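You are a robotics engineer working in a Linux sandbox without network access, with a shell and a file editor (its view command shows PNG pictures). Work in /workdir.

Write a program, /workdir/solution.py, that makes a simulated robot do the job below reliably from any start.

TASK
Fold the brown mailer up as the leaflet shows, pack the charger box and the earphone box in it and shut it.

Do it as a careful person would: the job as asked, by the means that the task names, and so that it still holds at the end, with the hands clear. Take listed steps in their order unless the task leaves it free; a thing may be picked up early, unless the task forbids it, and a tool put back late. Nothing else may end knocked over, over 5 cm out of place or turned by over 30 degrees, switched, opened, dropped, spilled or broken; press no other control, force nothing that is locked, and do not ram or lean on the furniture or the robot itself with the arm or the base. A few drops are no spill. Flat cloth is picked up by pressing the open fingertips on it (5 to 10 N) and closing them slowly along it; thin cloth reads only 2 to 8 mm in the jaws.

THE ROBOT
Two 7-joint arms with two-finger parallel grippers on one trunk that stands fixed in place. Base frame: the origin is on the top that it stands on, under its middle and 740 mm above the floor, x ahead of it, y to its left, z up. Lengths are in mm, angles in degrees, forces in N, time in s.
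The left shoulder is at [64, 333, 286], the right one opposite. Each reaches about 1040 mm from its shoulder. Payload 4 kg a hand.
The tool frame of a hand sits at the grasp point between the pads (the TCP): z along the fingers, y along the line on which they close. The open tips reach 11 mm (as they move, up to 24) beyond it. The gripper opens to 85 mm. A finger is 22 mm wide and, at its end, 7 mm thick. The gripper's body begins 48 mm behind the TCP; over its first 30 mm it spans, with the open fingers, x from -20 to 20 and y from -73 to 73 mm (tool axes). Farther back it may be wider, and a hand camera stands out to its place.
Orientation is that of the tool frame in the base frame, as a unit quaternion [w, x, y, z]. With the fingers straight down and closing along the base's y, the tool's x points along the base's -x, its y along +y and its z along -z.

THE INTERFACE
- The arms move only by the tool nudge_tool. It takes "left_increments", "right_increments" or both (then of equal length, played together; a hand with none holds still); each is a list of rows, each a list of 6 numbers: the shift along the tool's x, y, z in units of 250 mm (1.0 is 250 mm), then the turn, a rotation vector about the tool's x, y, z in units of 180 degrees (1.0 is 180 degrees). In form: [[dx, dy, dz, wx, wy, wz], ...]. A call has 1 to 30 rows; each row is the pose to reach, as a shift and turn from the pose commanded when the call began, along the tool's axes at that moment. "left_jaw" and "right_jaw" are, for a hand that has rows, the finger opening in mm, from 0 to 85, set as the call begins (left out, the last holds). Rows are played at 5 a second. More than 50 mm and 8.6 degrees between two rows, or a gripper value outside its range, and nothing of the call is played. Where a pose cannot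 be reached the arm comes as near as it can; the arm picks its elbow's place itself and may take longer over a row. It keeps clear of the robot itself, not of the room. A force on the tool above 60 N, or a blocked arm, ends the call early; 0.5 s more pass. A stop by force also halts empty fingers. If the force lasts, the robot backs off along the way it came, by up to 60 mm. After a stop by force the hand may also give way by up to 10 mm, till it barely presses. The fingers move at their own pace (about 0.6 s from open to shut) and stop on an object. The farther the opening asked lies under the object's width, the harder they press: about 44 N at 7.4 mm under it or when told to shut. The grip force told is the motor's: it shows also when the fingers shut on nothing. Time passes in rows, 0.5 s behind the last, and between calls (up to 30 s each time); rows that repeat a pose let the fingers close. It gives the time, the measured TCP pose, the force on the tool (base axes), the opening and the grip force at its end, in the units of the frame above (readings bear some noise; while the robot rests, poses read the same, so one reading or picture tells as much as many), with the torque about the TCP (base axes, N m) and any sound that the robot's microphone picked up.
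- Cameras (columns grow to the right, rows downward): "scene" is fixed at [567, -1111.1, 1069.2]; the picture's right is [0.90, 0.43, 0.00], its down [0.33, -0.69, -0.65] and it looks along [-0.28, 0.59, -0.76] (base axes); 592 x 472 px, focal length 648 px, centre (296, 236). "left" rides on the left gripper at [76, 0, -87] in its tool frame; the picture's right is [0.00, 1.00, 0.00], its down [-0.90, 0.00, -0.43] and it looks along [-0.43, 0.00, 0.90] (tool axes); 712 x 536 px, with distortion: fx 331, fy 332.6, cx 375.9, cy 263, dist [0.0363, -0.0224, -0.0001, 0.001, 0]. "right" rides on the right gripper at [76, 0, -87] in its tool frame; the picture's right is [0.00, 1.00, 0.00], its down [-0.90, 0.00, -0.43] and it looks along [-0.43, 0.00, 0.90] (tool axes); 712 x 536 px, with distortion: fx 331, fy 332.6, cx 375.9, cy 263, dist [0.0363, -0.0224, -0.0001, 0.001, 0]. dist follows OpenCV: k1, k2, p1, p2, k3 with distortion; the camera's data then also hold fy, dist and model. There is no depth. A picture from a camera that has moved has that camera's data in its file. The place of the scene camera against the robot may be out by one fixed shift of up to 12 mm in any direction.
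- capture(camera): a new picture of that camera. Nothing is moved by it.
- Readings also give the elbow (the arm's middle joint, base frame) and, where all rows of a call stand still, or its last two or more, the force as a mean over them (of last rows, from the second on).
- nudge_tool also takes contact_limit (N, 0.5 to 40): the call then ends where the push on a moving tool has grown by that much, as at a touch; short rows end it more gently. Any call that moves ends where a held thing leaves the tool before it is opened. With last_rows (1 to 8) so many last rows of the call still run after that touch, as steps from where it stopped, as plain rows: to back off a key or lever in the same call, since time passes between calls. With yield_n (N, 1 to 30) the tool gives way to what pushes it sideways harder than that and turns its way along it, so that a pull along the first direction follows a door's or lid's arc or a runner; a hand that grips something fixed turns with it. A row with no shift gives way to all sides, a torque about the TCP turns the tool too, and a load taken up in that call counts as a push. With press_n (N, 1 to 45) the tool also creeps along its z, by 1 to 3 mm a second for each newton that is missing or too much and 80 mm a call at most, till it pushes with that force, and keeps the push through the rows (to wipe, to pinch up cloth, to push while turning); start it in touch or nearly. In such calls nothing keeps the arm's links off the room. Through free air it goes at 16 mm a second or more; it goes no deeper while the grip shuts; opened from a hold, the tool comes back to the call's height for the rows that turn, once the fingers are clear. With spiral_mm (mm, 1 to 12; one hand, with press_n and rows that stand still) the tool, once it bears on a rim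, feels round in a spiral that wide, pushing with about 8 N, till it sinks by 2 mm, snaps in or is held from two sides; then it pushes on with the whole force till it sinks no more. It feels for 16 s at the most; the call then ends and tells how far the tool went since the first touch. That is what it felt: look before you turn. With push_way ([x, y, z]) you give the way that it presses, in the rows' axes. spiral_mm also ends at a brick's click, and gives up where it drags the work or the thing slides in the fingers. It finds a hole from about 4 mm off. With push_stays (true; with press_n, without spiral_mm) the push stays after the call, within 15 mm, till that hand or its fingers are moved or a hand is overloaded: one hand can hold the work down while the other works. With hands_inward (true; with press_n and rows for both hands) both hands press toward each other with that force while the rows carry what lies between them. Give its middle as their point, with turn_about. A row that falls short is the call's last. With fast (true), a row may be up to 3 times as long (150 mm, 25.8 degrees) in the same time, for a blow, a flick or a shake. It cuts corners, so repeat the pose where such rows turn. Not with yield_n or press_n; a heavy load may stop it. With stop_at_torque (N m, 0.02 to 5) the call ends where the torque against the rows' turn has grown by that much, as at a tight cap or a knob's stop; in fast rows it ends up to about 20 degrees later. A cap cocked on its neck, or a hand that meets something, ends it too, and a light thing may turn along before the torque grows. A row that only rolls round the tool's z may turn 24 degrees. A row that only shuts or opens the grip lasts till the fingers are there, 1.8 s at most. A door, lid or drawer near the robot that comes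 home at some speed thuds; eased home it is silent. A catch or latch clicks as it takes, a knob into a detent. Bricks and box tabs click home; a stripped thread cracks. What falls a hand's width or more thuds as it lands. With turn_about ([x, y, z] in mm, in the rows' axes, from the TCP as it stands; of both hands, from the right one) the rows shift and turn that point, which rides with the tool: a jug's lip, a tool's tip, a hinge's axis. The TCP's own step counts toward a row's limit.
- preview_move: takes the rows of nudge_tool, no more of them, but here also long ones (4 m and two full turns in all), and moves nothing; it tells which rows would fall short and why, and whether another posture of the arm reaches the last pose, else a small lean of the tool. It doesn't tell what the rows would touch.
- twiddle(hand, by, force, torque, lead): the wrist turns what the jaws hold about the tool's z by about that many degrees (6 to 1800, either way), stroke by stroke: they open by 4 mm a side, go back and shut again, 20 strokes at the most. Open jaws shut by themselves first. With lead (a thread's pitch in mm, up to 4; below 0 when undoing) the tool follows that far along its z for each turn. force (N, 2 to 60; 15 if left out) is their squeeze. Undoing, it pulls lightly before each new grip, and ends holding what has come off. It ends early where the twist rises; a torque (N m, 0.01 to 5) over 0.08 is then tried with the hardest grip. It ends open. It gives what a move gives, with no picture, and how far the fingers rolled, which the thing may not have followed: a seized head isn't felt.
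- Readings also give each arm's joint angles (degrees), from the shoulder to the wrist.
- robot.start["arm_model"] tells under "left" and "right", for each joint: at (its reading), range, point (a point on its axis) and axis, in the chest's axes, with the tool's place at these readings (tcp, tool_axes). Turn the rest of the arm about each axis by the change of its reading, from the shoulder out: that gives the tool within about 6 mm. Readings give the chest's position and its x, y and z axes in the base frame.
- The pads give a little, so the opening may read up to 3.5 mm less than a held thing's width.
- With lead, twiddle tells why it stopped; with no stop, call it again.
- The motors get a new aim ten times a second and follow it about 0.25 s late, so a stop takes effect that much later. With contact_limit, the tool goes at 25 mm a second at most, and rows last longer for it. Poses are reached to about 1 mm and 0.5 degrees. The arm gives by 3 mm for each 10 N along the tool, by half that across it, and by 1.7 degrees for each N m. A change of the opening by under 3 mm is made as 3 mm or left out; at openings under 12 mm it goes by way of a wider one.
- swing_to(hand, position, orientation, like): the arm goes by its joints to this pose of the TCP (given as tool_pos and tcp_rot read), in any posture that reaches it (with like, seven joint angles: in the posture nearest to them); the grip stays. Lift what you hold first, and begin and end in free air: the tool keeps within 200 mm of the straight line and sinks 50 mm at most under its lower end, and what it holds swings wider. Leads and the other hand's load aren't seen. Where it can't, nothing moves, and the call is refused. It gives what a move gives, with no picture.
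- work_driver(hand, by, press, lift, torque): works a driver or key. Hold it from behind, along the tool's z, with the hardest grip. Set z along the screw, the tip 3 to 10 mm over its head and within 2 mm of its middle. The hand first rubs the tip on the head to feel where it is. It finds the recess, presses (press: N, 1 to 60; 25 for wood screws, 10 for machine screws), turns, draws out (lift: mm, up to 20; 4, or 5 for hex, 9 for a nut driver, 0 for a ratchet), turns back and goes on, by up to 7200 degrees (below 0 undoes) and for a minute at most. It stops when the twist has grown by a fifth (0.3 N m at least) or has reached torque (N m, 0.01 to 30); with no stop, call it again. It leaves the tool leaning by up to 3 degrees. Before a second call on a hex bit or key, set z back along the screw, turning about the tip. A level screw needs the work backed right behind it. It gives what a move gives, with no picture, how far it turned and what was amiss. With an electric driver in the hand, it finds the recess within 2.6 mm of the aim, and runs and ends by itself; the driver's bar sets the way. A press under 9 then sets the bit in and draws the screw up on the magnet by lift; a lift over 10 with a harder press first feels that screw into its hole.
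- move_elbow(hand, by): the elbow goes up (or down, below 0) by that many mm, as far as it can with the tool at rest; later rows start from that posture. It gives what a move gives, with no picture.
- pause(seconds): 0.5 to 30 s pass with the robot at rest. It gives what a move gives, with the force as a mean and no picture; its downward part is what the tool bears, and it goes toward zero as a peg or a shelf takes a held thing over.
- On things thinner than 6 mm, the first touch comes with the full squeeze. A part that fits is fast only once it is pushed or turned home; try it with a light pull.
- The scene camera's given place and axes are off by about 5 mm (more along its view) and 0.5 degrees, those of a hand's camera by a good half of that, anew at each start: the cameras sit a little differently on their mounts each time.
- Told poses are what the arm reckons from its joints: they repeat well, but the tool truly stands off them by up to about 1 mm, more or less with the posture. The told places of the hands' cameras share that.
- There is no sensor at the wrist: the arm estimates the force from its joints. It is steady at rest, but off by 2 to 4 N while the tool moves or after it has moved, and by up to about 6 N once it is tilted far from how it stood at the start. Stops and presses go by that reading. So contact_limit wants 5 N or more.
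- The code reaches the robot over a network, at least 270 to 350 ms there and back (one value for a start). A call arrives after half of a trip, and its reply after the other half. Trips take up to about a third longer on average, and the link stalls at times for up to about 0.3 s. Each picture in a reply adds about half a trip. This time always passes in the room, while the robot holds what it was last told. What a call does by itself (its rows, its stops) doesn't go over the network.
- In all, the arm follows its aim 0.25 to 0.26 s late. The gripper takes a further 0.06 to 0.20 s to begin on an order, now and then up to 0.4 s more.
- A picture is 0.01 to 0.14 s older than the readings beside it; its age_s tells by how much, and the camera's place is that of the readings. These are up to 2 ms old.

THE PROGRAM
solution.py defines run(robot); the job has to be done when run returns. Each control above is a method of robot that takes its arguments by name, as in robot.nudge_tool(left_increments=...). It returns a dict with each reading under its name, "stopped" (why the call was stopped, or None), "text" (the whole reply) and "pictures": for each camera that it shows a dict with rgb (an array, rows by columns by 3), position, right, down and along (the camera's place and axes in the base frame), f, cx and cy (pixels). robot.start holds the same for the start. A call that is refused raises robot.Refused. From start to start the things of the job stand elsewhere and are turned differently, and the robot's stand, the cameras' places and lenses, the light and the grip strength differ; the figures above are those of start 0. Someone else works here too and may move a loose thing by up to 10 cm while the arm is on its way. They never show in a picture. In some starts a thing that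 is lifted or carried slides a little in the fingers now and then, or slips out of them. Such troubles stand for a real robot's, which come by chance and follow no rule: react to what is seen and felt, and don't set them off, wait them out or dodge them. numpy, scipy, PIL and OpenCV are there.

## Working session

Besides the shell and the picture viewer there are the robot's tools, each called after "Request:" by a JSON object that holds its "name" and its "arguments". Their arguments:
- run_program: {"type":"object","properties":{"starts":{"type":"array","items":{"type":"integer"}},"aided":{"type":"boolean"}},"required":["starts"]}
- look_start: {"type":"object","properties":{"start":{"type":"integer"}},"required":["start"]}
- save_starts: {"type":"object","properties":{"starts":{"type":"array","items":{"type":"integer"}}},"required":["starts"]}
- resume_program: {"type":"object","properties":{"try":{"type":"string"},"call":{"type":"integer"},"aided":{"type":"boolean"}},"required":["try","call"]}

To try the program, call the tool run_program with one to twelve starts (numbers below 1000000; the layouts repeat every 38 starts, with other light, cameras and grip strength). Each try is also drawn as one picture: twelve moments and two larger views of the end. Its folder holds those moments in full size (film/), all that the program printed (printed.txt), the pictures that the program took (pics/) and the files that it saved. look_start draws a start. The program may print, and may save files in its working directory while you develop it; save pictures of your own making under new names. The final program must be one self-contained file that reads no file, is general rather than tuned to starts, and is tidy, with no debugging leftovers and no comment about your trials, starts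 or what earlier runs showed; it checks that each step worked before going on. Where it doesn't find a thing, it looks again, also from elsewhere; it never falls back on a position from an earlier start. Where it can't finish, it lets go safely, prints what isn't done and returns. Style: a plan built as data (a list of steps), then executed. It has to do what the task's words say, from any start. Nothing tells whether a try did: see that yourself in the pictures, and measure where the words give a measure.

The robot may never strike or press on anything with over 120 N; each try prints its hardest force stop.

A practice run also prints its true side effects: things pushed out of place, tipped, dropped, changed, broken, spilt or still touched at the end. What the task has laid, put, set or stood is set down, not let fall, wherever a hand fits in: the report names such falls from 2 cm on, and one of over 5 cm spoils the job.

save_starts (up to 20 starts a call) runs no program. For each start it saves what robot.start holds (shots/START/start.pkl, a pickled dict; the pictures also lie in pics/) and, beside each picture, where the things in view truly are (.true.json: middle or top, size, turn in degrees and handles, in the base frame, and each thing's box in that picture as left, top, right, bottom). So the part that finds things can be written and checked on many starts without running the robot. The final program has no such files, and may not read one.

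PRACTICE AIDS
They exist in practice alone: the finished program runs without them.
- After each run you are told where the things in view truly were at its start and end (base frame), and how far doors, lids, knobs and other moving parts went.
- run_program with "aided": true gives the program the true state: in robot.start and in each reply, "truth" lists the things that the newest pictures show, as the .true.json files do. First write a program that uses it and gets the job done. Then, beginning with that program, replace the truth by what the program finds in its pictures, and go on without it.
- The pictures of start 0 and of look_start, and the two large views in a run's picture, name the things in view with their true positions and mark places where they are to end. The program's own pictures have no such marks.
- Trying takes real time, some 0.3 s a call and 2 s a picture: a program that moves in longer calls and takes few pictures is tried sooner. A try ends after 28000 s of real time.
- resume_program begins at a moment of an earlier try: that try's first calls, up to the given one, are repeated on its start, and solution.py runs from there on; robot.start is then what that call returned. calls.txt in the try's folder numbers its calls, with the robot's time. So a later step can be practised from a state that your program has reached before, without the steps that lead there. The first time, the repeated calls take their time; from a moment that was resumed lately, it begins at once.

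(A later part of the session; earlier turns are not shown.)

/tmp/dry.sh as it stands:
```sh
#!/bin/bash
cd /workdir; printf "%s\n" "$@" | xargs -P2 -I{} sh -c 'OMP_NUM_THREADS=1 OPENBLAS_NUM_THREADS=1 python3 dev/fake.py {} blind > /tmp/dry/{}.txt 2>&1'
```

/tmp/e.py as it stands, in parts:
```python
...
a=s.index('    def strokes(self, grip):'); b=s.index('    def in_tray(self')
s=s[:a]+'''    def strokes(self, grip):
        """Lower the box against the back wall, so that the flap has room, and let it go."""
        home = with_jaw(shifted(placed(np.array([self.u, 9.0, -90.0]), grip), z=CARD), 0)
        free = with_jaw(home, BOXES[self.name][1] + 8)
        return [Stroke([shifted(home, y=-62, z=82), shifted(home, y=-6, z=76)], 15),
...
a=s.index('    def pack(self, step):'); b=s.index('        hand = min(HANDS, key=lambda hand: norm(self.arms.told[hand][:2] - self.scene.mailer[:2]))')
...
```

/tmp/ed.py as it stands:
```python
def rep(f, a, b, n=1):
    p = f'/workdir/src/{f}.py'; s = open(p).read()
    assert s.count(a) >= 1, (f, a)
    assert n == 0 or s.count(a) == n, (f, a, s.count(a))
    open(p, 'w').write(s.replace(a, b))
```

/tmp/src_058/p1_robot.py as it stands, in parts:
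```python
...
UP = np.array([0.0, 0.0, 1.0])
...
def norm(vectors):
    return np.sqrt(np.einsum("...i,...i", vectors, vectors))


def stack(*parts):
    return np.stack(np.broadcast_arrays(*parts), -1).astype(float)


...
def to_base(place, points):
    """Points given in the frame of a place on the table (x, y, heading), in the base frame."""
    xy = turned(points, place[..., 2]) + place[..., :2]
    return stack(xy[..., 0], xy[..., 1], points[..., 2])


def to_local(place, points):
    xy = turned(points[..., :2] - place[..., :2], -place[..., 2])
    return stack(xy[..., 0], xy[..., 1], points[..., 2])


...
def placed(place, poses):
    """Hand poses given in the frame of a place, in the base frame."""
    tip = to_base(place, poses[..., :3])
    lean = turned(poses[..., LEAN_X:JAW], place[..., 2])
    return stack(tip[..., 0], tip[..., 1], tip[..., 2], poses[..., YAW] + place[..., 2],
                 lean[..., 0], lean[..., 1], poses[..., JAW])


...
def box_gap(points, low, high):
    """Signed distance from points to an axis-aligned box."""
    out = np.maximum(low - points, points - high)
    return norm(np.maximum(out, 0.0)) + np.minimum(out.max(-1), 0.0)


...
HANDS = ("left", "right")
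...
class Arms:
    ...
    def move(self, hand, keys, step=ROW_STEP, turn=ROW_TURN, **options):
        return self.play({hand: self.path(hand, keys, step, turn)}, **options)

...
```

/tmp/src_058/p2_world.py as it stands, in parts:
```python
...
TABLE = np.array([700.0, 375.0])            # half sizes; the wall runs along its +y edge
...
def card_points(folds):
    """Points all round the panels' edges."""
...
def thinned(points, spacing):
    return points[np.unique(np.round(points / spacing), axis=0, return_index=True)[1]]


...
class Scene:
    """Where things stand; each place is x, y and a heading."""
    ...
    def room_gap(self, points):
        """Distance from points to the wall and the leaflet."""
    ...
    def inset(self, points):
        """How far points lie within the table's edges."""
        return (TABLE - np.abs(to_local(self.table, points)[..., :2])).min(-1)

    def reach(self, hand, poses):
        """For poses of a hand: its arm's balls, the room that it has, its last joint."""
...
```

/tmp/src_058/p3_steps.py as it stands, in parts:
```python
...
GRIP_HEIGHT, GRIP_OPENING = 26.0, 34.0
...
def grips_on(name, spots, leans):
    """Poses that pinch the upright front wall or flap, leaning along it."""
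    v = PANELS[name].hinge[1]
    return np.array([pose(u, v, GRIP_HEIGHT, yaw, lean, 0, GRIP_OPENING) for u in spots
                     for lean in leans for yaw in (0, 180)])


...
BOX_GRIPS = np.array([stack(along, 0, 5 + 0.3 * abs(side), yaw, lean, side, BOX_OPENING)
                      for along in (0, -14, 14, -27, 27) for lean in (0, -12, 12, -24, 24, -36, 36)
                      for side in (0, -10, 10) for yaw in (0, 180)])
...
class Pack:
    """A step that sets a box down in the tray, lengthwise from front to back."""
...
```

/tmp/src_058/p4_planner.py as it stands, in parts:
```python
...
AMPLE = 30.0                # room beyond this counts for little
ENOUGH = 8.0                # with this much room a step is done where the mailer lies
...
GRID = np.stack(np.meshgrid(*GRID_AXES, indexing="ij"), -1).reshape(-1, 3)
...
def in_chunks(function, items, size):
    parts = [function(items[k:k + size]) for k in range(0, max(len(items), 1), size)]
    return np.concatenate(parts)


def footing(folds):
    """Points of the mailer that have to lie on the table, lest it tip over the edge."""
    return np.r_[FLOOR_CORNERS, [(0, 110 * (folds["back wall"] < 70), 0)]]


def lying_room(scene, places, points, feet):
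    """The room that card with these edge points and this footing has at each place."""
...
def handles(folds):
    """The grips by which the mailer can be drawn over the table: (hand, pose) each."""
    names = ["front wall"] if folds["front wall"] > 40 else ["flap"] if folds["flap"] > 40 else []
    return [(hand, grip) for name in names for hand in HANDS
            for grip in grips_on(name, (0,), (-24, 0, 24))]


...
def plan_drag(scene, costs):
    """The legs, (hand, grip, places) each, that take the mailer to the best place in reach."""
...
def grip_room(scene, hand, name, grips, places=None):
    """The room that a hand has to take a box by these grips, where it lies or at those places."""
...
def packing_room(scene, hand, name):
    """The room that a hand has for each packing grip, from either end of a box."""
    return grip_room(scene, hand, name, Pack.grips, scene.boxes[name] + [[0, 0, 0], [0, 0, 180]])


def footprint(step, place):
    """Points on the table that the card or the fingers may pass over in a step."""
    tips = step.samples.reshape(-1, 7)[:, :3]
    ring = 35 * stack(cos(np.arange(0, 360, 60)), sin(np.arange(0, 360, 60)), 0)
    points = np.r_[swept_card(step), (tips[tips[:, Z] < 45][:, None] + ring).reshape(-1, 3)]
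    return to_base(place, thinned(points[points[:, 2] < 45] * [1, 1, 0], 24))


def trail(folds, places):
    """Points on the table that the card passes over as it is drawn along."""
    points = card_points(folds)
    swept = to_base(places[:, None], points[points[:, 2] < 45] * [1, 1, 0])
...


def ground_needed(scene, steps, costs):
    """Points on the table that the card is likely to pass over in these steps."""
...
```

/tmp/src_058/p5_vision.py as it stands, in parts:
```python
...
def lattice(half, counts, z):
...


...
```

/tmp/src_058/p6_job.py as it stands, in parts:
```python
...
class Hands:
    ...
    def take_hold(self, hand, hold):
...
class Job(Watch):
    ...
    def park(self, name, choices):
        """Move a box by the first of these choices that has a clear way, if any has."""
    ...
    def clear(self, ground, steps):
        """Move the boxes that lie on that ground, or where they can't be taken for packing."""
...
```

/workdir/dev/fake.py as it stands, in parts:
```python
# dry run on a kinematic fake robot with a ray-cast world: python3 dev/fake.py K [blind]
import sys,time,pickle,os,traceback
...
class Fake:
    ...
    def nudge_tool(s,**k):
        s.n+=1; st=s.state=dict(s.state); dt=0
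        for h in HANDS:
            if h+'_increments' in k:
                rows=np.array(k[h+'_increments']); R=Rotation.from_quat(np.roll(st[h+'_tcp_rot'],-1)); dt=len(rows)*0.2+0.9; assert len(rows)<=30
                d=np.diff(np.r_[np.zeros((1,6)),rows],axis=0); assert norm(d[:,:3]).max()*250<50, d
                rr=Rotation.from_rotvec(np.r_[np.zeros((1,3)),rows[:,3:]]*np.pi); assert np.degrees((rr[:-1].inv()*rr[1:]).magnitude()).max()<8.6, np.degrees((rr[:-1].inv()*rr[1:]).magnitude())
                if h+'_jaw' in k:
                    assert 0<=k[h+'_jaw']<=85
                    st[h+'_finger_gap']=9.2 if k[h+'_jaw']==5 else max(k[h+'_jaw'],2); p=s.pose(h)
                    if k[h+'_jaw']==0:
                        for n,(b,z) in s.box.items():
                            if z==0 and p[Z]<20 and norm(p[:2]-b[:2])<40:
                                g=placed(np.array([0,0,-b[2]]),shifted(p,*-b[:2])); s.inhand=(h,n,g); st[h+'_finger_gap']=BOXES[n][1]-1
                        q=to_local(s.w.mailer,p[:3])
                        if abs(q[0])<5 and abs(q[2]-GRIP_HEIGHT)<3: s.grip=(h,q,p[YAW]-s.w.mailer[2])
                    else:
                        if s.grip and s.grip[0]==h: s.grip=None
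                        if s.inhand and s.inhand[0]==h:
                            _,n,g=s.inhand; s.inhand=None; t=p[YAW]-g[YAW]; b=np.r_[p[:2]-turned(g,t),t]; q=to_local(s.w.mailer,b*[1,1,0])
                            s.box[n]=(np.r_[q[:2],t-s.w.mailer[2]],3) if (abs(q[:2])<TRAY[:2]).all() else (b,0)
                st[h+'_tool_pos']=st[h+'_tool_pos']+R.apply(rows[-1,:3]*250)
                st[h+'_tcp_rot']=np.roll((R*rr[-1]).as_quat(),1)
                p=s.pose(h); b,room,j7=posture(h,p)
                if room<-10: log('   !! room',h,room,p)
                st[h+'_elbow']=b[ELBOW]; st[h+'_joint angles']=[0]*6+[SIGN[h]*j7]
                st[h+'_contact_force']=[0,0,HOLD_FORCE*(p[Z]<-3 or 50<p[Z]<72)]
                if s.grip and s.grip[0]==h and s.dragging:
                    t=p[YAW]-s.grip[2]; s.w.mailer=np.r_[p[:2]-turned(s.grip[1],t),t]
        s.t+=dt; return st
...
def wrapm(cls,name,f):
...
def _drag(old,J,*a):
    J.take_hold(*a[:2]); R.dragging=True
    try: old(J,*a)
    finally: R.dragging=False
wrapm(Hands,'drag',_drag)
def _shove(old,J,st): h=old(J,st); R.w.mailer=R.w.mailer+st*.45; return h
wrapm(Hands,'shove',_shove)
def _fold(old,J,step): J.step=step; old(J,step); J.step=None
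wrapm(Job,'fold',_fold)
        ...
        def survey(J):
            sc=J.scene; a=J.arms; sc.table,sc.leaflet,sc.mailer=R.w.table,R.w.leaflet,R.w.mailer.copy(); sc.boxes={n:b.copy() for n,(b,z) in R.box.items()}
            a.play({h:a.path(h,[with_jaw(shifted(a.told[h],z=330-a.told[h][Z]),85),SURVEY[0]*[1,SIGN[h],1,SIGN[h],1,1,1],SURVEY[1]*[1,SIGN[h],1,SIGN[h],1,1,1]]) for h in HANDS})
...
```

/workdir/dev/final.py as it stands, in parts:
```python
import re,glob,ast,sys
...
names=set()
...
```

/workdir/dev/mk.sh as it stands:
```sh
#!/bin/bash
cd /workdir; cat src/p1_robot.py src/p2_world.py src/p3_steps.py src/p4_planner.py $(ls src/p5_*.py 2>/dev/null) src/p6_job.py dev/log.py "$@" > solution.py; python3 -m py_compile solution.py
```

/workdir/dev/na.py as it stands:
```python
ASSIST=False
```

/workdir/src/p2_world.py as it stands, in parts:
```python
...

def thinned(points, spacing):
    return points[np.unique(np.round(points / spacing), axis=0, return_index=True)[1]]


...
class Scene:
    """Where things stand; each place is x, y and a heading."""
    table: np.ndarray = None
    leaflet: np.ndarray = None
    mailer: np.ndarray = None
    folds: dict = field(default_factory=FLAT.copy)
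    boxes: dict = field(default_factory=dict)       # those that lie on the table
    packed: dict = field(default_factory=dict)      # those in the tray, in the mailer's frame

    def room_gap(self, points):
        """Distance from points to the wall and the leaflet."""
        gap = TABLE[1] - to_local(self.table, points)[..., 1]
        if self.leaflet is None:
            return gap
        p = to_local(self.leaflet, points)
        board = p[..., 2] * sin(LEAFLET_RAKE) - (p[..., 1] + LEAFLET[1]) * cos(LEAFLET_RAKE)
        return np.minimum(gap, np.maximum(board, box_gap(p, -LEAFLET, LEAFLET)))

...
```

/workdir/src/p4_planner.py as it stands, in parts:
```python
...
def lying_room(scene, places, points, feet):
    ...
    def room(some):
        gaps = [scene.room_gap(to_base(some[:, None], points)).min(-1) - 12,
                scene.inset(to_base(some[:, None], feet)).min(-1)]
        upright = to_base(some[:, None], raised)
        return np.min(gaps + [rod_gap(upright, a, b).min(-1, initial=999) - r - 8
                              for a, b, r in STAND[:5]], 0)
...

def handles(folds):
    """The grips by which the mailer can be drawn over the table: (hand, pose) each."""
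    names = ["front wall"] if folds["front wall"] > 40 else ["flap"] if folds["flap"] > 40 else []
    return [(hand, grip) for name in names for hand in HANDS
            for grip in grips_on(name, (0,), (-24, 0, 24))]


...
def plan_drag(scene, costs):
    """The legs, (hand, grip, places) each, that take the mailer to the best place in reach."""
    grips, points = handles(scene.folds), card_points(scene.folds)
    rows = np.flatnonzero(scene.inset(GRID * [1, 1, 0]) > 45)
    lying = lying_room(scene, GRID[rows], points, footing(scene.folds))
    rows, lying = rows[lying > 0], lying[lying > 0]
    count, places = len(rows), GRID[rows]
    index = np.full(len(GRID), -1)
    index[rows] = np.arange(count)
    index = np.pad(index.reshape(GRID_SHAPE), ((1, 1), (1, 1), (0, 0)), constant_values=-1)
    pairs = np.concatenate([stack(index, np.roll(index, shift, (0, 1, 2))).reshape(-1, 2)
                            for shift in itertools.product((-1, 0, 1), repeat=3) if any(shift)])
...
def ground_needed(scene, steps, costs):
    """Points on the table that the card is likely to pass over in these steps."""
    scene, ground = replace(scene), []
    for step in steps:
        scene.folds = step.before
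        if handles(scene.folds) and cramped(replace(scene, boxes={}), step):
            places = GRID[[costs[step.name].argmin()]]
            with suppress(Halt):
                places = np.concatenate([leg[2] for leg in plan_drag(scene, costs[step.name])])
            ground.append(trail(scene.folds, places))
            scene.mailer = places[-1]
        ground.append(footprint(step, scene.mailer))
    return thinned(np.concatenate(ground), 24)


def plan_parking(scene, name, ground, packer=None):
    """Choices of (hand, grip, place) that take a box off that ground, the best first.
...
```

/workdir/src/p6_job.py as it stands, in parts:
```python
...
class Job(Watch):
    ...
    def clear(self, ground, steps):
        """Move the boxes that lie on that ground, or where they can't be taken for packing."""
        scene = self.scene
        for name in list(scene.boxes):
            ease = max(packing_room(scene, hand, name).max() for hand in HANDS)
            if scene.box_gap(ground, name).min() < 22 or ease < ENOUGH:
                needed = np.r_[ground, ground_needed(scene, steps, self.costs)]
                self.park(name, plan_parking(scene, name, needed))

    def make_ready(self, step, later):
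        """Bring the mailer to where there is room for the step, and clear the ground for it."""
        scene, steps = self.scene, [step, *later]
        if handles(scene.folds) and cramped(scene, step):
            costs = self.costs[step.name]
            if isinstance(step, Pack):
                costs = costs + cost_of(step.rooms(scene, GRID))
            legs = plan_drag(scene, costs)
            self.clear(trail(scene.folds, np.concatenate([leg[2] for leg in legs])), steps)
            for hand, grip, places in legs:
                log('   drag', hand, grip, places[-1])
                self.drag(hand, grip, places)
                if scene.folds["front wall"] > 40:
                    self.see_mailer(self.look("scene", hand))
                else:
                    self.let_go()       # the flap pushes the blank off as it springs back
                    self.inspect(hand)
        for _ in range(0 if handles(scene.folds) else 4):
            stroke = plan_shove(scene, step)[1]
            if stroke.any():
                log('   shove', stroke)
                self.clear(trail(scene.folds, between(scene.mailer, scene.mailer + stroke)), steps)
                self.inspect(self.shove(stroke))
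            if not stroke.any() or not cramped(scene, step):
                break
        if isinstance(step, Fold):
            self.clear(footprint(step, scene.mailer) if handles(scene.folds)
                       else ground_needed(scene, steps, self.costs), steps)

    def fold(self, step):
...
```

```bash
cd /workdir; cp /tmp/final_058.py solution.py; for r in 233 240; do ls runs/059_start$r | tr '\n' ' '; grep -v "^  #" runs/059_start$r/log.txt | cut -c1-170 | grep -v "box \[.*\] 0\.\|view" | head -36; done
```

```text
calls.txt costs.pkl drag_61.pkl film film.png log.txt park_26_e.pkl park_36_c.pkl park_36_e.pkl park_59_e.pkl park_61_c.pkl pics printed.txt rec.pkl solution.py state_26.pkl state_59.pkl    SWING right [31.   0.9  0.  84.1  0.6 94.8 59.3] -> [ -6.4   1.  -37.3  84.2   0.6  94.7  59.2] [ 0.2 -0.4 -0.1] 12.2 None
   SWING right [ 22.1 -12.3   0.   86.7  -0.8  82.3 -23.2] -> [ 22.8 -11.3 -15.9  87.3  12.5  83.7 -38.4] [ 0.   0.  -0.2] 20.1 None
calibrated [166.2 -28.   91.7] [0.1 0.2 0.1] 0.79 {'scene': array([-6.3, -3.1, 10.2, -0.1, -0.3,  0.2]), 'left': array([-1.4, -0.3,  2. , -0.2, -0.2, -0.2]), 'right': arr
   found earphone box [ 13.7 223.8  43. ] err [ 0.7 -0.2  0. ] z,tilt [9. 0.] in mailer [257.2 144.1]
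   found charger box [ 209.  -334.9   38.8] err [-1.   0.1 -0.2] z,tilt [10.  0.] in mailer [-308.3  -33.3]
== front wall
   at call 26
   shove [60.  0.  0.]
   parking earphone box 0 1239
   see [35, 36] 0.1s 0.78 n356 lead99 err [ 0.  -0.4 -0. ] 
   parking earphone box 0 1640
   parking charger box 0 1640
 room 18.2 left hold [60.  25.   1.2 60.   8.  13.9 44. ] way [  32.  -140.     1.4  -90.   -20.    -0.     0. ]
   see [44, 45, 46] 0.1s 0.80 n267 lead99 err [-0.1  1.6  0.1] 
 work
   edge beyond 2.2 [-2.2 -0.5  1.2]
   short 4.8
   short 1.0
   short -0.9
   see [58, 59] 0.5s 0.79 n373 lead53 err [ 0.2  0.6 -0.2] 
== flap
   at call 59
   parking earphone box 0 1675
   parking charger box 0 1675
   drag left [  0.  -56.5  26.  180.    0.    0.   34. ] [ 160. -160.  240.]
END {'mailer': array([203., -27.,  93.]), 'folds': {'floor': 0.0, 'front wall': 87.6, 'back wall': 0.1, 'lid': -0.0, 'flap': 0.0, 'left front ear': -13.1, 'left back ear'
calls.txt costs.pkl drag_74.pkl film film.png log.txt pics printed.txt rec.pkl solution.py state_39.pkl state_74.pkl    SWING right [ 73.    8.    0.  116.7  -2.4  26.5  -8.4] -> [ 57.1   7.7 -10.3 117.7 -21.6  28.2  10. ] [-0.1 -0.3 -0.4] 29.0 None
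calibrated [233.1 246.3  55. ] [0.2 0.2 0.1] 0.73 {'scene': array([-0.3,  3.6, -3.6, -0.5, -0. , -0.2]), 'left': array([ 1.6,  0.2,  2.6, -0.3, -0.2, -0.1]), 'right': arr
   found earphone box [ 72.7 760.3  70.2] err [-0.3  0.3  1.2] z,tilt [9. 0.] in mailer [331.2 424.8]
   found charger box None err None z,tilt [10.  0.] in mailer [-310.8  -80.9]
   found charger box None err None z,tilt [10.  0.] in mailer [-310.8  -80.9]
   found charger box None err None z,tilt [10.  0.] in mailer [-310.8  -80.9]
   found charger box None err None z,tilt [10.  0.] in mailer [-310.8  -80.9]
   found charger box None err None z,tilt [10.  0.] in mailer [-310.8  -80.9]
   found charger box [121.6 -54.9 113.8] err [ 2.6  1.1 -0.2] z,tilt [10.  0.] in mailer [-310.8  -80.9]
== flap
   at call 39
   shove [ 30. 120.   0.]
   SWING left [-9.6  7.8  0.  93.7 -8.7 78.4 10.5] -> [-1.7  9.8 -1.4 92.4  0.1 77.8  0.2] [-0.5  0.   0.4] 118.2 None
   see [50, 51] 0.1s 0.75 n361 lead99 err [1.6 0.2 0.3] 
 room 14.4 left hold [ 30. 145.   3. 270.  -0. -30.  44.] way [ 35.  305.9   1.4  90.   20.   -0.    0. ]
   see [61, 62, 63] 0.1s 0.73 n242 lead99 err [1.7 1.2 0.2] 
 work
   edge beyond -1.3 [-1.3  0.5  0.5]
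   short 0.8
   short 0.5
   see [73, 74] 0.4s 0.77 n303 lead58 err [ 2.5  1.2 -0.2] 
== front wall
   at call 74
   drag left [  0.  228.9  26.    0.   24.    0.   34. ] [280. 480.  60.]
END {'mailer': array([250., 319.,  55.]), 'folds': {'floor': 0.0, 'front wall': 0.1, 'back wall': -0.2, 'lid': 0.2, 'flap': 55.0, 'left front ear': 0.0, 'left back ear': 
```

```bash
cd /workdir; cat > /tmp/t1.py <<'E'
import pickle,time,sys
for f in ('p1_robot','p2_world','p3_steps','p4_planner'): exec(compile(open(f'/workdir/src/{f}.py').read(),f,'exec'))
np.set_printoptions(precision=1,suppress=True,linewidth=200)
def log(*a): print(*a)
d='/workdir/runs/059_start240/'
S=pickle.load(open(d+'state_74.pkl','rb')); sc=Scene(**S['scene']); costs={k:np.float64(v) for k,v in pickle.load(open(d+'costs.pkl','rb')).items()}
print(sc.mailer,sc.table,sc.leaflet,sc.folds['flap'])
for m in ([252,320,55],[261,311,55],[259,310,55],[265,305,55],[240,300,55]):
    sc.mailer=np.array(m,float); pts=card_points(sc.folds)
    print(m,'lying',lying_room(sc,sc.mailer[None],pts,footing(sc.folds)),[(h[0],sc.reach(h,placed(sc.mailer[None],g))[1][0].round(1)) for h,g in handles(sc.folds)])
    try: print([(l[0],l[1],l[2][-1]) for l in plan_drag(sc,costs['front wall'])])
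    except Halt as e: print(e)
for f in ('park_26_e','park_36_c','park_61_c'):
    s,name,ground,told=pickle.load(open('/workdir/runs/059_start233/'+f+'.pkl','rb')); scene=Scene(**s)
    spots = GRID[(GRID[:, 2] % 30 == 0) & (scene.inset(GRID * [1, 1, 0]) > 70)]
    apart = in_chunks(lambda some: norm(some[:, None, :2] - ground[:, :2]).min(-1), spots, 500) - 56
    print(f,scene.table,np.unique(spots[apart>10][:,:2],axis=0).tolist(), [(grip_room(scene,h,name,BOX_GRIPS)).max().round(1) for h in HANDS])
E
python3 /tmp/t1.py; grep -n "^BOX_GRIPS" -A8 src/*.py; grep -n "def grips_on" -A14 src/p3_steps.py; grep -n "^STAND" -A12 src/p1_robot.py; grep -n "def stand_gap" -A14 src/p1_robot.py;  grep -n "def posture" -A40 src/p1_robot.py
```

```text
[252.5 320.2  54.8] [  0.9 304.9  90.8] [-219.   338.6   85.6] 54.91161882621191
[252, 320, 55] lying [19.2] [('l', np.float64(-162.6)), ('l', np.float64(-162.6)), ('l', np.float64(-107.3)), ('l', np.float64(-107.3)), ('l', np.float64(1.4)), ('l', np.float64(-10.9)), ('r', np.float64(-37.6)), ('r', np.float64(-37.6)), ('r', np.float64(-56.9)), ('r', np.float64(-56.9)), ('r', np.float64(-169.9)), ('r', np.float64(-169.9))]
[('left', array([  0. , 228.9,  26. ,   0. ,  24. ,   0. ,  34. ]), array([280., 480.,  60.]))]
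[261, 311, 55] lying [6.5] [('l', np.float64(-170.6)), ('l', np.float64(-170.6)), ('l', np.float64(-114.3)), ('l', np.float64(-114.3)), ('l', np.float64(-3.7)), ('l', np.float64(-12.1)), ('r', np.float64(-49.1)), ('r', np.float64(-49.1)), ('r', np.float64(-48.0)), ('r', np.float64(-48.0)), ('r', np.float64(-161.8)), ('r', np.float64(-161.8))]
there is no place within reach at which to go on
[259, 310, 55] lying [7.1] [('l', np.float64(-169.0)), ('l', np.float64(-169.0)), ('l', np.float64(-115.3)), ('l', np.float64(-115.3)), ('l', np.float64(-5.4)), ('l', np.float64(-12.2)), ('r', np.float64(-47.6)), ('r', np.float64(-47.6)), ('r', np.float64(-47.0)), ('r', np.float64(-47.0)), ('r', np.float64(-160.6)), ('r', np.float64(-160.6))]
there is no place within reach at which to go on
[265, 305, 55] lying [-0.7] [('l', np.float64(-173.7)), ('l', np.float64(-173.7)), ('l', np.float64(-118.7)), ('l', np.float64(-118.7)), ('l', np.float64(-7.6)), ('l', np.float64(-12.8)), ('r', np.float64(-55.4)), ('r', np.float64(-55.4)), ('r', np.float64(-42.2)), ('r', np.float64(-42.2)), ('r', np.float64(-156.3)), ('r', np.float64(-156.3))]
there is no place within reach at which to go on
[240, 300, 55] lying [15.7] [('l', np.float64(-152.2)), ('l', np.float64(-152.2)), ('l', np.float64(-123.7)), ('l', np.float64(-123.7)), ('l', np.float64(-21.0)), ('l', np.float64(-21.0)), ('r', np.float64(-37.8)), ('r', np.float64(-37.8)), ('r', np.float64(-37.0)), ('r', np.float64(-37.0)), ('r', np.float64(-149.0)), ('r', np.float64(-149.0))]
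there is no place within reach at which to go on
park_26_e [-47.1 -24.5  89.7] [] [np.float64(32.3), np.float64(12.2)]
park_36_c [-47.1 -24.5  89.7] [] [np.float64(83.1), np.float64(88.2)]
park_61_c [-47.1 -24.5  89.7] [] [np.float64(72.9), np.float64(76.5)]
src/p3_steps.py:444:BOX_GRIPS = np.array([stack(along, 0, 5 + 0.3 * abs(side), yaw, lean, side, BOX_OPENING)
src/p3_steps.py-445-                      for along in (0, -14, 14, -27, 27) for lean in (0, -12, 12, -24, 24, -36, 36)
src/p3_steps.py-446-                      for side in (0, -10, 10) for yaw in (0, 180)])
src/p3_steps.py-447-LEVEL = np.array([1, 1, 1, 1, 1, 0, 1])     # a box that is gripped aslant comes to sit square
src/p3_steps.py-448-LOAD_RADIUS = 11.0
src/p3_steps.py-449-
src/p3_steps.py-450-
src/p3_steps.py-451-def load_of(name, grip):
src/p3_steps.py-452-    """Points all round a held box, along the hand's axes."""
130:def grips_on(name, spots, leans):
131-    """Poses that pinch the upright front wall or flap, leaning along it."""
132-    v = PANELS[name].hinge[1]
133-    return np.array([pose(u, v, GRIP_HEIGHT, yaw, lean, 0, GRIP_OPENING) for u in spots
134-                     for lean in leans for yaw in (0, 180)])
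135-
136-
137-def holds_in_tray(s):
138-    """Pinches on the front wall, toward one end of the tray."""
139-    return grips_on("front wall", (0, s * 25, s * 52), s * np.array([-24, -12, 0, 12, 24, 36]))
140-
141-
142-def tilted(hold, angle):
143-    """A pinch on the front wall, moved so that it tips the mailer up on one end."""
144-    rise = (hold[..., X] + 120 * np.sign(angle)) * sin(angle)
150:STAND = [(np.array(a, float), np.array(b, float), r) for a, b, r in (
151-    ((60, 330, 0), (60, 330, 290), 52), ((60, -330, 0), (60, -330, 290), 52),
152-    ((0, 0, 0), (0, 0, 50), 48), ((-70, 0, 95), (42, 0, 95), 32),
153-    ((-10, 0, 90), (-125, 0, 620), 24), ((-90, 0, 680), (-60, 0, 690), 80))]
154-
155-
156-def hand_balls(poses, axes=None):
157-    axes = hand_axes(poses) if axes is None else axes
158-    spread = HAND_BALLS[:, 1] + HAND_BALLS[:, 4] * poses[..., JAW, None]
159-    return poses[..., None, :3] + stack(HAND_BALLS[:, 0], spread, HAND_BALLS[:, 2]) @ axes
160-
161-
162-def posture(hand, poses):
191:def stand_gap(balls):
192-    """The gap from an arm's hand and forearm to the arms' bases and the mast."""
193-    moving = slice(0, IN_HAND + len(FOREARM_SHARES))
194-    return np.min([(rod_gap(balls[..., moving, :], a, b) - RADII[moving]).min(-1) - r
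195-                   for a, b, r in STAND], 0)
196-
197-
198-def mutual_gap(one, other):
199-    square = ((one ** 2).sum(-1)[..., :, None] + (other ** 2).sum(-1)[..., None, :]
200-              - 2 * one @ np.swapaxes(other, -1, -2))
201-    gaps = np.sqrt(np.maximum(square, 0.0))
202-    return (gaps - RADII[:one.shape[-2], None] - RADII[:other.shape[-2]]).min((-1, -2))
203-
204-
205-def way_from_base(hand, poses):
162:def posture(hand, poses):
163-    """With the elbow up: the arm's balls, its room to the joints' limits, its last joint."""
164-    axes = hand_axes(poses)
165-    up = axes[..., 2, :]
166-    wrist = poses[..., :3] + HAND_LENGTH * up
167-    span = wrist - SHOULDER[hand]
168-    length = norm(span)
169-    way = heading(span[..., 0], span[..., 1])
170-    out = np.hypot(span[..., 0], span[..., 1])
171-    bend = (UPPER_ARM ** 2 + length ** 2 - FOREARM ** 2) / (2 * UPPER_ARM * length)
172-    rise = heading(out, span[..., 2]) + np.degrees(np.arccos(np.clip(bend, -1, 1)))
173-    elbow = SHOULDER[hand] + UPPER_ARM * stack(cos(rise) * cos(way), cos(rise) * sin(way),
174-                                               sin(rise))
175-    forearm = (wrist - elbow) / norm(wrist - elbow)[..., None]
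176-    across = stack(-sin(way), cos(way), 0.0)
177-    tilt = -(up * forearm).sum(-1)
178-    joint6 = np.degrees(np.arccos(np.clip(tilt, -1, 1)))
179-    joint5 = heading(-(up * np.cross(across, forearm)).sum(-1), -(up * across).sum(-1))
180-    joint7 = heading((axes[..., 0, :] * forearm).sum(-1), (axes[..., 1, :] * forearm).sum(-1))
181-    room = np.min([length - 250, 728 - length, out - 110, 2 * (114 - joint6), 3 * (joint6 - 6),
182-                   115 - np.abs(joint5), 1.5 * (170 - np.abs(joint7)), 3 * (150 - np.abs(way))], 0)
183-    balls = np.concatenate([
184-        hand_balls(poses, axes),
185-        wrist[..., None, :] + FOREARM_SHARES[:, None] * (elbow - wrist)[..., None, :],
186-        elbow[..., None, :] + UPPER_ARM_SHARES[:, None] * (SHOULDER[hand] - elbow)[..., None, :]],
187-        -2)
188-    return balls, room, joint7
189-
190-
191-def stand_gap(balls):
192-    """The gap from an arm's hand and forearm to the arms' bases and the mast."""
193-    moving = slice(0, IN_HAND + len(FOREARM_SHARES))
194-    return np.min([(rod_gap(balls[..., moving, :], a, b) - RADII[moving]).min(-1) - r
195-                   for a, b, r in STAND], 0)
196-
197-
198-def mutual_gap(one, other):
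199-    square = ((one ** 2).sum(-1)[..., :, None] + (other ** 2).sum(-1)[..., None, :]
200-              - 2 * one @ np.swapaxes(other, -1, -2))
201-    gaps = np.sqrt(np.maximum(square, 0.0))
202-    return (gaps - RADII[:one.shape[-2], None] - RADII[:other.shape[-2]]).min((-1, -2))
```

```bash
cd /workdir; grep -n "def lattice" -A6 src/*.py; grep -n "ground_needed\|handles(" src/*.py; python3 - <<'E'
exec(open('/tmp/ed.py').read())
rep('p2_world','''    packed: dict = field(default_factory=dict)      # those in the tray, in the mailer's frame
''','''    packed: dict = field(default_factory=dict)      # those in the tray, in the mailer's frame
    stuck: tuple = ()                               # boxes that the card has to go round
''')
rep('p4_planner','''        gaps = [scene.room_gap(to_base(some[:, None], points)).min(-1) - 12,
                scene.inset(to_base(some[:, None], feet)).min(-1)]
''','''        card = to_base(some[:, None], points)
        gaps = [scene.room_gap(card).min(-1) - 12,
                scene.inset(to_base(some[:, None], feet)).min(-1),
                *(scene.box_gap(card, name).min(-1) - 15 for name in scene.stuck)]
''')
rep('p4_planner','''def handles(folds):
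    """The grips by which the mailer can be drawn over the table: (hand, pose) each."""
    names = ["front wall"] if folds["front wall"] > 40 else ["flap"] if folds["flap"] > 40 else []
    return [(hand, grip) for name in names for hand in HANDS
            for grip in grips_on(name, (0,), (-24, 0, 24))]
''','''def handles(folds, spots=(0,), leans=(-24, 0, 24)):
    """The grips by which the mailer can be drawn over the table: (hand, pose) each."""
    names = ["front wall"] if folds["front wall"] > 40 else ["flap"] if folds["flap"] > 40 else []
    return [(hand, grip) for name in names for hand in HANDS
            for grip in grips_on(name, spots, leans)]


def drag_grips(scene):
    """The usual handles, and some off the middle if those are hard to reach from the start."""
    grips = handles(scene.folds)
    room = lambda choice: scene.reach(choice[0], placed(scene.mailer[None], choice[1]))[1][0]
    if max(map(room, grips), default=AMPLE) < ENOUGH:
        grips += sorted(handles(scene.folds, (-48, -24, 0, 24, 48), range(-36, 37, 12)),
                        key=room)[-3:]
    return grips
''')
rep('p4_planner','''    grips, points = handles(scene.folds), card_points(scene.folds)
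''','''    grips, points = drag_grips(scene), card_points(scene.folds)
''')
rep('p4_planner','''    """Points on the table that the card is likely to pass over in these steps."""
    scene, ground = replace(scene), []''','''    """Points on the table that the card is likely to pass over in these steps, move by move."""
    scene, ground = replace(scene), []''')
rep('p4_planner','''    return thinned(np.concatenate(ground), 24)


def plan_parking''','''    return ground


def plan_parking''')
rep('p4_planner','''    spots = GRID[(GRID[:, 2] % 30 == 0) & (scene.inset(GRID * [1, 1, 0]) > 70)]
    others = [place[None, :2] for other, place in scene.boxes.items() if other != name]
    apart = in_chunks(lambda some: norm(some[:, None, :2] - ground[:, :2]).min(-1), spots, 500) - 56
    for other in others:
        apart = np.minimum(apart, 2 * (norm(spots[:, :2] - other) - 125))
    spots, apart = spots[apart > 10], apart[apart > 10]
    far = 0.05 * norm(spots[:, :2] - scene.boxes[name][:2])
    if packer:
        far = norm(to_local(scene.mailer, spots)[:, :2] - [0, -150])
''','''    spots = to_base(scene.table, lattice(TABLE - 66, (37, 19), 0))
    apart = np.min([norm(spots[:, None, :2] - thinned(ground, 24)[:, :2]).min(-1) - 56,
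                    *(2 * (norm(spots[:, :2] - place[:2]) - 125)
                      for other, place in scene.boxes.items() if other != name)], 0)
    free = (apart > 10) & (spots[:, 0] > 40) & (scene.room_gap(spots) > 70)
    turns = np.arange(-180, 180, 30)[:, None] * UP
    spots, apart = (spots[free, None] + turns).reshape(-1, 3), apart[free].repeat(len(turns))
    far = 0.05 * norm(spots[:, :2] - scene.boxes[name][:2])
    if packer:
        far = norm(to_local(scene.mailer, spots)[:, :2] - [0, -150])
    far = far + np.maximum(90 - scene.inset(spots), 0) + np.maximum(100 - spots[:, 0], 0)
''')
rep('p6_job','''        """Move the boxes that lie on that ground, or where they can't be taken for packing."""
        scene = self.scene
        for name in list(scene.boxes):
            ease = max(packing_room(scene, hand, name).max() for hand in HANDS)
            if scene.box_gap(ground, name).min() < 22 or ease < ENOUGH:
                needed = np.r_[ground, ground_needed(scene, steps, self.costs)]
                self.park(name, plan_parking(scene, name, needed))
''','''        """Move the boxes that lie on that ground, or where they can't be taken for packing.

        Each goes where it will be out of the way the longest.  Returns whether the ground is clear.
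        """
        scene = self.scene
        for name in list(scene.boxes):
            ease = max(packing_room(scene, hand, name).max() for hand in HANDS)
            if scene.box_gap(ground, name).min() < 22 or ease < ENOUGH:
                grounds = [ground, *ground_needed(scene, steps, self.costs)]
                for count in sorted({len(grounds) // part or 1 for part in (1, 2, 4, 99)})[::-1]:
                    if self.park(name, plan_parking(scene, name, np.concatenate(grounds[:count]))):
                        break
        return all(scene.box_gap(ground, name).min() > 8 for name in scene.boxes)
''')
rep('p6_job','''            self.clear(trail(scene.folds, np.concatenate([leg[2] for leg in legs])), steps)
''','''            if not self.clear(trail(scene.folds, np.concatenate([leg[2] for leg in legs])), steps):
                log('   goes round')
                legs = plan_drag(replace(scene, stuck=tuple(scene.boxes)), costs)
''')
rep('p6_job','''        if isinstance(step, Fold):
            self.clear(footprint(step, scene.mailer) if handles(scene.folds)
                       else ground_needed(scene, steps, self.costs), steps)
''','''        if not handles(scene.folds):        # boxes are easiest to move while the blank lies flat
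            self.clear(np.concatenate(ground_needed(scene, steps, self.costs)), [])
        if isinstance(step, Fold):
            self.clear(footprint(step, scene.mailer), steps)
''')
E
cat >> /tmp/t1.py <<'E'
costs={k:np.float64(v) for k,v in pickle.load(open('/workdir/runs/059_start233/costs.pkl','rb')).items()}
for f in ('park_26_e','park_36_c','park_61_c'):
    s,name,ground,told=pickle.load(open('/workdir/runs/059_start233/'+f+'.pkl','rb')); scene=Scene(**s); t=time.time()
    print(f,plan_parking(scene,name,ground)[:3],time.time()-t)
E
python3 /tmp/t1.py 2>&1 | sed 's/np.float64//g' | cut -c1-420
```

```text
src/p5_vision.py:153:def lattice(half, counts, z):
src/p5_vision.py-154-    x, y = np.meshgrid(*(np.linspace(-h, h, n) for h, n in zip(half, counts)))
src/p5_vision.py-155-    return stack(x.ravel(), y.ravel(), z)
src/p5_vision.py-156-
src/p5_vision.py-157-
src/p5_vision.py-158-class Solid:
src/p5_vision.py-159-    """The edges of a stiff thing's faces.  Its state is its place."""
src/p4_planner.py:108:def handles(folds):
src/p4_planner.py:127:    grips, points = handles(scene.folds), card_points(scene.folds)
src/p4_planner.py:369:def ground_needed(scene, steps, costs):
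src/p4_planner.py:374:        if handles(scene.folds) and cramped(replace(scene, boxes={}), step):
src/p6_job.py:480:                needed = np.r_[ground, ground_needed(scene, steps, self.costs)]
src/p6_job.py:486:        if handles(scene.folds) and cramped(scene, step):
src/p6_job.py:500:        for _ in range(0 if handles(scene.folds) else 4):
src/p6_job.py:509:            self.clear(footprint(step, scene.mailer) if handles(scene.folds)
src/p6_job.py:510:                       else ground_needed(scene, steps, self.costs), steps)
[252.5 320.2  54.8] [  0.9 304.9  90.8] [-219.   338.6   85.6] 54.91161882621191
[252, 320, 55] lying [19.2] [('l', (-162.6)), ('l', (-162.6)), ('l', (-107.3)), ('l', (-107.3)), ('l', (1.4)), ('l', (-10.9)), ('r', (-37.6)), ('r', (-37.6)), ('r', (-56.9)), ('r', (-56.9)), ('r', (-169.9)), ('r', (-169.9))]
[('left', array([ 48. , 228.9,  26. ,   0. ,  36. ,   0. ,  34. ]), array([280., 480.,  60.]))]
[261, 311, 55] lying [6.5] [('l', (-170.6)), ('l', (-170.6)), ('l', (-114.3)), ('l', (-114.3)), ('l', (-3.7)), ('l', (-12.1)), ('r', (-49.1)), ('r', (-49.1)), ('r', (-48.0)), ('r', (-48.0)), ('r', (-161.8)), ('r', (-161.8))]
[('left', array([ 48. , 228.9,  26. ,   0. ,  36. ,   0. ,  34. ]), array([280., 480.,  60.]))]
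[259, 310, 55] lying [7.1] [('l', (-169.0)), ('l', (-169.0)), ('l', (-115.3)), ('l', (-115.3)), ('l', (-5.4)), ('l', (-12.2)), ('r', (-47.6)), ('r', (-47.6)), ('r', (-47.0)), ('r', (-47.0)), ('r', (-160.6)), ('r', (-160.6))]
[('left', array([ 48. , 228.9,  26. ,   0. ,  36. ,   0. ,  34. ]), array([280., 480.,  60.]))]
[265, 305, 55] lying [-0.7] [('l', (-173.7)), ('l', (-173.7)), ('l', (-118.7)), ('l', (-118.7)), ('l', (-7.6)), ('l', (-12.8)), ('r', (-55.4)), ('r', (-55.4)), ('r', (-42.2)), ('r', (-42.2)), ('r', (-156.3)), ('r', (-156.3))]
[('left', array([ 48. , 228.9,  26. ,   0. ,  36. ,   0. ,  34. ]), array([280., 480.,  60.]))]
[240, 300, 55] lying [15.7] [('l', (-152.2)), ('l', (-152.2)), ('l', (-123.7)), ('l', (-123.7)), ('l', (-21.0)), ('l', (-21.0)), ('r', (-37.8)), ('r', (-37.8)), ('r', (-37.0)), ('r', (-37.0)), ('r', (-149.0)), ('r', (-149.0))]
[('left', array([ 48. , 228.9,  26. ,   0. ,  36. ,   0. ,  34. ]), array([280., 480.,  60.]))]
park_26_e [-47.1 -24.5  89.7] [] [(32.3), (12.2)]
park_36_c [-47.1 -24.5  89.7] [] [(83.1), (88.2)]
park_61_c [-47.1 -24.5  89.7] [] [(72.9), (76.5)]
Traceback (most recent call last):
  File "/tmp/t1.py", line 21, in <module>
    print(f,plan_parking(scene,name,ground)[:3],time.time()-t)
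            ~~~~~~~~~~~~^^^^^^^^^^^^^^^^^^^
  File "p4_planner", line 401, in plan_parking
NameError: name 'lattice' is not defined
```

```bash
cd /workdir; python3 - <<'E'
exec(open('/tmp/ed.py').read())
L='''def lattice(half, counts, z):
    x, y = np.meshgrid(*(np.linspace(-h, h, n) for h, n in zip(half, counts)))
    return stack(x.ravel(), y.ravel(), z)


'''
rep('p5_vision',L,'')
rep('p2_world','def thinned(points, spacing):',L+'def thinned(points, spacing):')
s=open('dev/fake.py').read()
s=s.replace("if abs(q[0])<5 and abs(q[2]-GRIP_HEIGHT)<3","if abs(q[0])<60 and abs(q[2]-GRIP_HEIGHT)<3")
s=s.replace("""    J.take_hold(*a[:2]); R.dragging=True
""","""    for n in J.scene.boxes:
        g=J.scene.box_gap(trail(J.scene.folds,a[2]),n).min()
        if g<8: log('   SWEEP',n,g)
    J.take_hold(*a[:2]); R.dragging=True
""")
s=s.replace("R.w.mailer=R.w.mailer+st*.45;","R.w.mailer=R.w.mailer+st*RNG.uniform(.35,.65)+RNG.normal(0,1,3)*[5,5,.7];")
s=s.replace("RAYS={}","RAYS={}; RNG=np.random.default_rng(int(os.environ.get('SEED',0))*100+int(sys.argv[1]))")
s=s.replace("sc.table,sc.leaflet,sc.mailer=R.w.table,","sc.table,sc.leaflet,sc.mailer=R.w.table+np.random.default_rng(int(sys.argv[1])).normal(0,1,3)*[3,6,.3],")
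s=s.replace("""def _fold(old""","""def _park(old,J,name,ch):
    t=time.time(); r=old(J,name,ch)
    if not r: log('   nopark',name,len(ch))
    return r
wrapm(Job,'park',_park)
def _fold(old""")
open('dev/fake.py','w').write(s)
E
python3 /tmp/t1.py 2>&1 | sed 's/np.float64//g' | cut -c1-420 | tail -3; rm -f /tmp/outlook_*; cat > /tmp/drysum.sh <<'E'
for k in "$@"; do f=/tmp/dry/$k.txt; echo "$k: $(grep -c ' drag' $f) drags, $(grep -c shove $f) shoves, $(grep -c parks $f) parks, $(grep -c nopark $f) nopark, $(grep -c 'goes round' $f) round, $(grep -c SWEEP $f) sweep, $(grep -c HALT $f) halts, minroom $(grep -o ' room [-0-9.]* [lr]' $f | awk '{print $2}' | sort -n | head -3 | tr '\n' ' ') | $(grep -h 'Stopped\|mailer is\|Error' $f | cut -c1-100) $(tail -1 $f)"; done
E
time /tmp/dry.sh 5 12 >/dev/null; /tmp/drysum.sh 5 12; grep -h "park\|HALT" /tmp/dry/5.txt /tmp/dry/12.txt
```

```text
park_26_e [] 0.049744367599487305
park_36_c [] 0.045848846435546875
park_61_c [] 0.05475902557373047
5: 5 drags, 1 shoves, 6 parks, 4 nopark, 0 round, 0 sweep, 0 halts, minroom 17.3 26.8 26.8  | The mailer is folded, packed and shut. 1045  140 END calls 339 pics 113
12: 3 drags, 3 shoves, 0 parks, 0 nopark, 0 round, 0 sweep, 0 halts, minroom 14.5 20.9 22.4  | The mailer is folded, packed and shut.  901  124 END calls 292 pics 101
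  14   97    nopark earphone box 0
  14   98    parks earphone box right [ 27.   0.   8.   0. -12.  10.  74.] [ 122.9 -609.5   30. ]
  66  101    nopark charger box 0
  66  101    nopark earphone box 0
 120  104    nopark charger box 0
 120  104    parks charger box right [  0.   0.   5. 180. -36.   0.  74.] [ 260.6 -539.8  150. ]
 465  109    parks earphone box right [  0.   0.   5.   0. -12.   0.  74.] [  58.4  130.6 -150. ]
 495  111    parks charger box right [-14.   0.   5. 180. -24.   0.  74.] [  56.6 -186.4 -120. ]
 721  115    parks charger box left [  0.   0.   5. 180. -24.   0.  74.] [196.5 270.7 150. ]
 876  137    parks earphone box right [  0.   0.   5.   0. -12.   0.  74.] [231.4 376.2 120. ]
real	2m20.294s
user	3m58.957s
sys	0m20.930s
```

```bash
cd /workdir; (/tmp/dry.sh 11 29 > /dev/null &) ; cat > /tmp/t2.py <<'E'
import pickle,time,sys
for f in ('p1_robot','p2_world','p3_steps','p4_planner'): exec(compile(open(f'/workdir/src/{f}.py').read(),f,'exec'))
s,name,ground,told=pickle.load(open('/workdir/runs/059_start233/park_36_c.pkl','rb')); scene=Scene(**s)
for x in range(280,-200,-35):
    row=''
    for y in range(-680,681,35):
        p=np.array([x,y,0.]); a=norm(ground[:,:2]-p[:2]).min()-56
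        if scene.inset(p)<64 or scene.room_gap(p)<70: row+=' '; continue
        if a<10: row+='.'; continue
        r=max(grip_room(scene,h,name,Pack.grips[:1],p+np.arange(0,360,30)[:,None]*UP).max() for h in HANDS)
        row+='#' if r>30 else '+' if r>8 else '-'
    print('%5d'%x,row)
E
python3 /tmp/t2.py
```

```text
  280                                        
  245  ....................................  
  210  ....................................  
  175  ....................................  
  140  ....................................  
  105  ....................................  
   70  ..............................--....  
   35  ..............................--....  
    0  #.....+......................--+....  
  -35  ###.###+....................--+###..  
  -70  #######+-..................--+######  
 -105  #######++--           ---+++-++#####  
 -140  ########+--               ++-+######  
 -175  ########+-+                +-+######  
```

```bash
cd /workdir; python3 - <<'E'
exec(open('/tmp/ed.py').read())
rep('p4_planner','(spots[:, 0] > 40)','(spots[:, 0] > -90)')
E
sleep 120; /tmp/drysum.sh 11 29; grep -h "park\|HALT" /tmp/dry/11.txt /tmp/dry/29.txt; /tmp/dry.sh 5 6 >/dev/null; /tmp/drysum.sh 5 6; grep -h "park\|HALT" /tmp/dry/5.txt /tmp/dry/6.txt
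```

```text
11: 3 drags, 2 shoves, 4 parks, 0 nopark, 0 round, 0 sweep, 0 halts, minroom 12.9 13.0 16.5  | The mailer is folded, packed and shut.  975  137 END calls 323 pics 107
29: 0 drags, 0 shoves, 0 parks, 0 nopark, 0 round, 0 sweep, 0 halts, minroom  |  
  13  112    parks charger box right [ 0.  0.  5.  0. 12.  0. 74.] [173.  259.5 -30. ]
  37  115    parks earphone box left [-14.   0.   8.   0. -12.  10.  74.] [310.2 365.5 -90. ]
 103  118    parks charger box right [ 0.  0.  5.  0. 12.  0. 74.] [ 174.9 -797.1   60. ]
 132  118    parks earphone box right [  0.   0.   5. 180.  12.   0.  74.] [ 312.5 -902.5 -180. ]
5: 4 drags, 1 shoves, 2 parks, 0 nopark, 0 round, 0 sweep, 0 halts, minroom 17.3 26.8 27.3  | The mailer is folded, packed and shut.  927   55 END calls 296 pics 103
6: 3 drags, 0 shoves, 2 parks, 0 nopark, 0 round, 0 sweep, 0 halts, minroom 12.9 12.9 16.4  | The mailer is folded, packed and shut.  876  214 END calls 289 pics 99
  14   29    parks earphone box left [  0.   0.   8.   0.  36. -10.  74.] [-77.4 413.1 120. ]
  64   36    parks charger box right [  0.   0.   5. 180. -36.   0.  74.] [  19.7 -644.1   60. ]
  19  141    parks charger box left [-14.   0.   5.   0. -12.   0.  74.] [113.  607.9 -30. ]
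  50  157    parks earphone box left [-14.   0.   5. 180. -36.   0.  74.] [285.8 711.6   0. ]
```

```bash
cd /workdir; /tmp/drysum.sh 29; head -20 /tmp/dry/29.txt | cut -c1-150; dev/mk.sh dev/na.py dev/h.py; ps aux | grep fake | head; uptime
```

```text
29: 2 drags, 0 shoves, 2 parks, 0 nopark, 0 round, 0 sweep, 0 halts, minroom 9.4 16.2 22.3  | The mailer is folded, packed and shut.  839  231 END calls 268 pics 97
  13  220 == front wall
  13  222    parks charger box right [-27.   0.   8.   0.  24.  10.  74.] [ 131.4 -701.6 -150. ]
  34  223    in hand [0. 0. 0. 0. 0. 0. 0.] [-0.  0.  0.  0.  0.  0.  0.] 0.0
  39  223    parks earphone box right [  0.   0.   5. 180. -12.   0.  74.] [ 440.4 -736.9 -180. ]
  54  223    in hand [0. 0. 0. 0. 0. 0. 0.] [ 0.  0.  0.  0. -0.  0.  0.] 0.0
  59  223  room 22.3 right hold [60. 25.  3. 90.  0. 30. 44.] way [  60.  -140.     1.4  -90.    20.     0.     0. ]
  76  223  work
  84  223    edge beyond 0.0 [0. 0. 0.]
  92  223    short 0.0
 110  223    view right [ 294.6 -256.1  143.   -30.    30.     0.     0. ] 2s
 111  223 == flap
 111  224    drag left [  0.  -56.5  26.    0.   24.    0.   34. ] [320. 440.  60.]
 139  224  room 25.1 left hold [-30. 145.   3. 240. -15. -26.  44.] way [-35.  305.9   1.4  90.   20.   -0.    0. ]
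 158  224  work
 166  224    edge beyond 0.0 [0. 0. 0.]
 174  224    short -0.0
 180  224    view left [ 68.3 564.4 128.8  90.  -21.2  21.2   0. ] 3s
 182  224 == lid
 182  224  room 28.5 left hold [-168.     0.     0.9  225.    -9.9   -9.9   62. ] way [-50. 228.  26.   0.  24.  -0.   0.]
 194  224  work
agent    19642  0.0  0.0   4320  2648 ?        S    19:12   0:00 grep fake
 19:12:01 up 20:59,  0 users,  load average: 1.00, 1.38, 0.89
```

```bash
cd /workdir; python3 dev/final.py /workdir/solution.py && python3 -m py_compile solution.py && cp solution.py /tmp/final_060.py && rm -rf /tmp/src_060 && cp -r src /tmp/src_060; cp dev/fake.py /tmp/fake_060.py; sed -i "s#/workdir/src/#/tmp/src_060/#" /tmp/fake_060.py; mkdir -p /tmp/dry; (nohup sh -c 'for k in 2 3 4 17 23 32 1 8 9 10 15 18 19 20 24 25 26 27 30 31 33 34 35 37; do SEED=1 OMP_NUM_THREADS=1 OPENBLAS_NUM_THREADS=1 nice -n 19 python3 /tmp/fake_060.py $k blind > /tmp/dry/$k.txt 2>&1; done' >/dev/null 2>&1 &)
```

```text
once: ['run']
2688 lines
```

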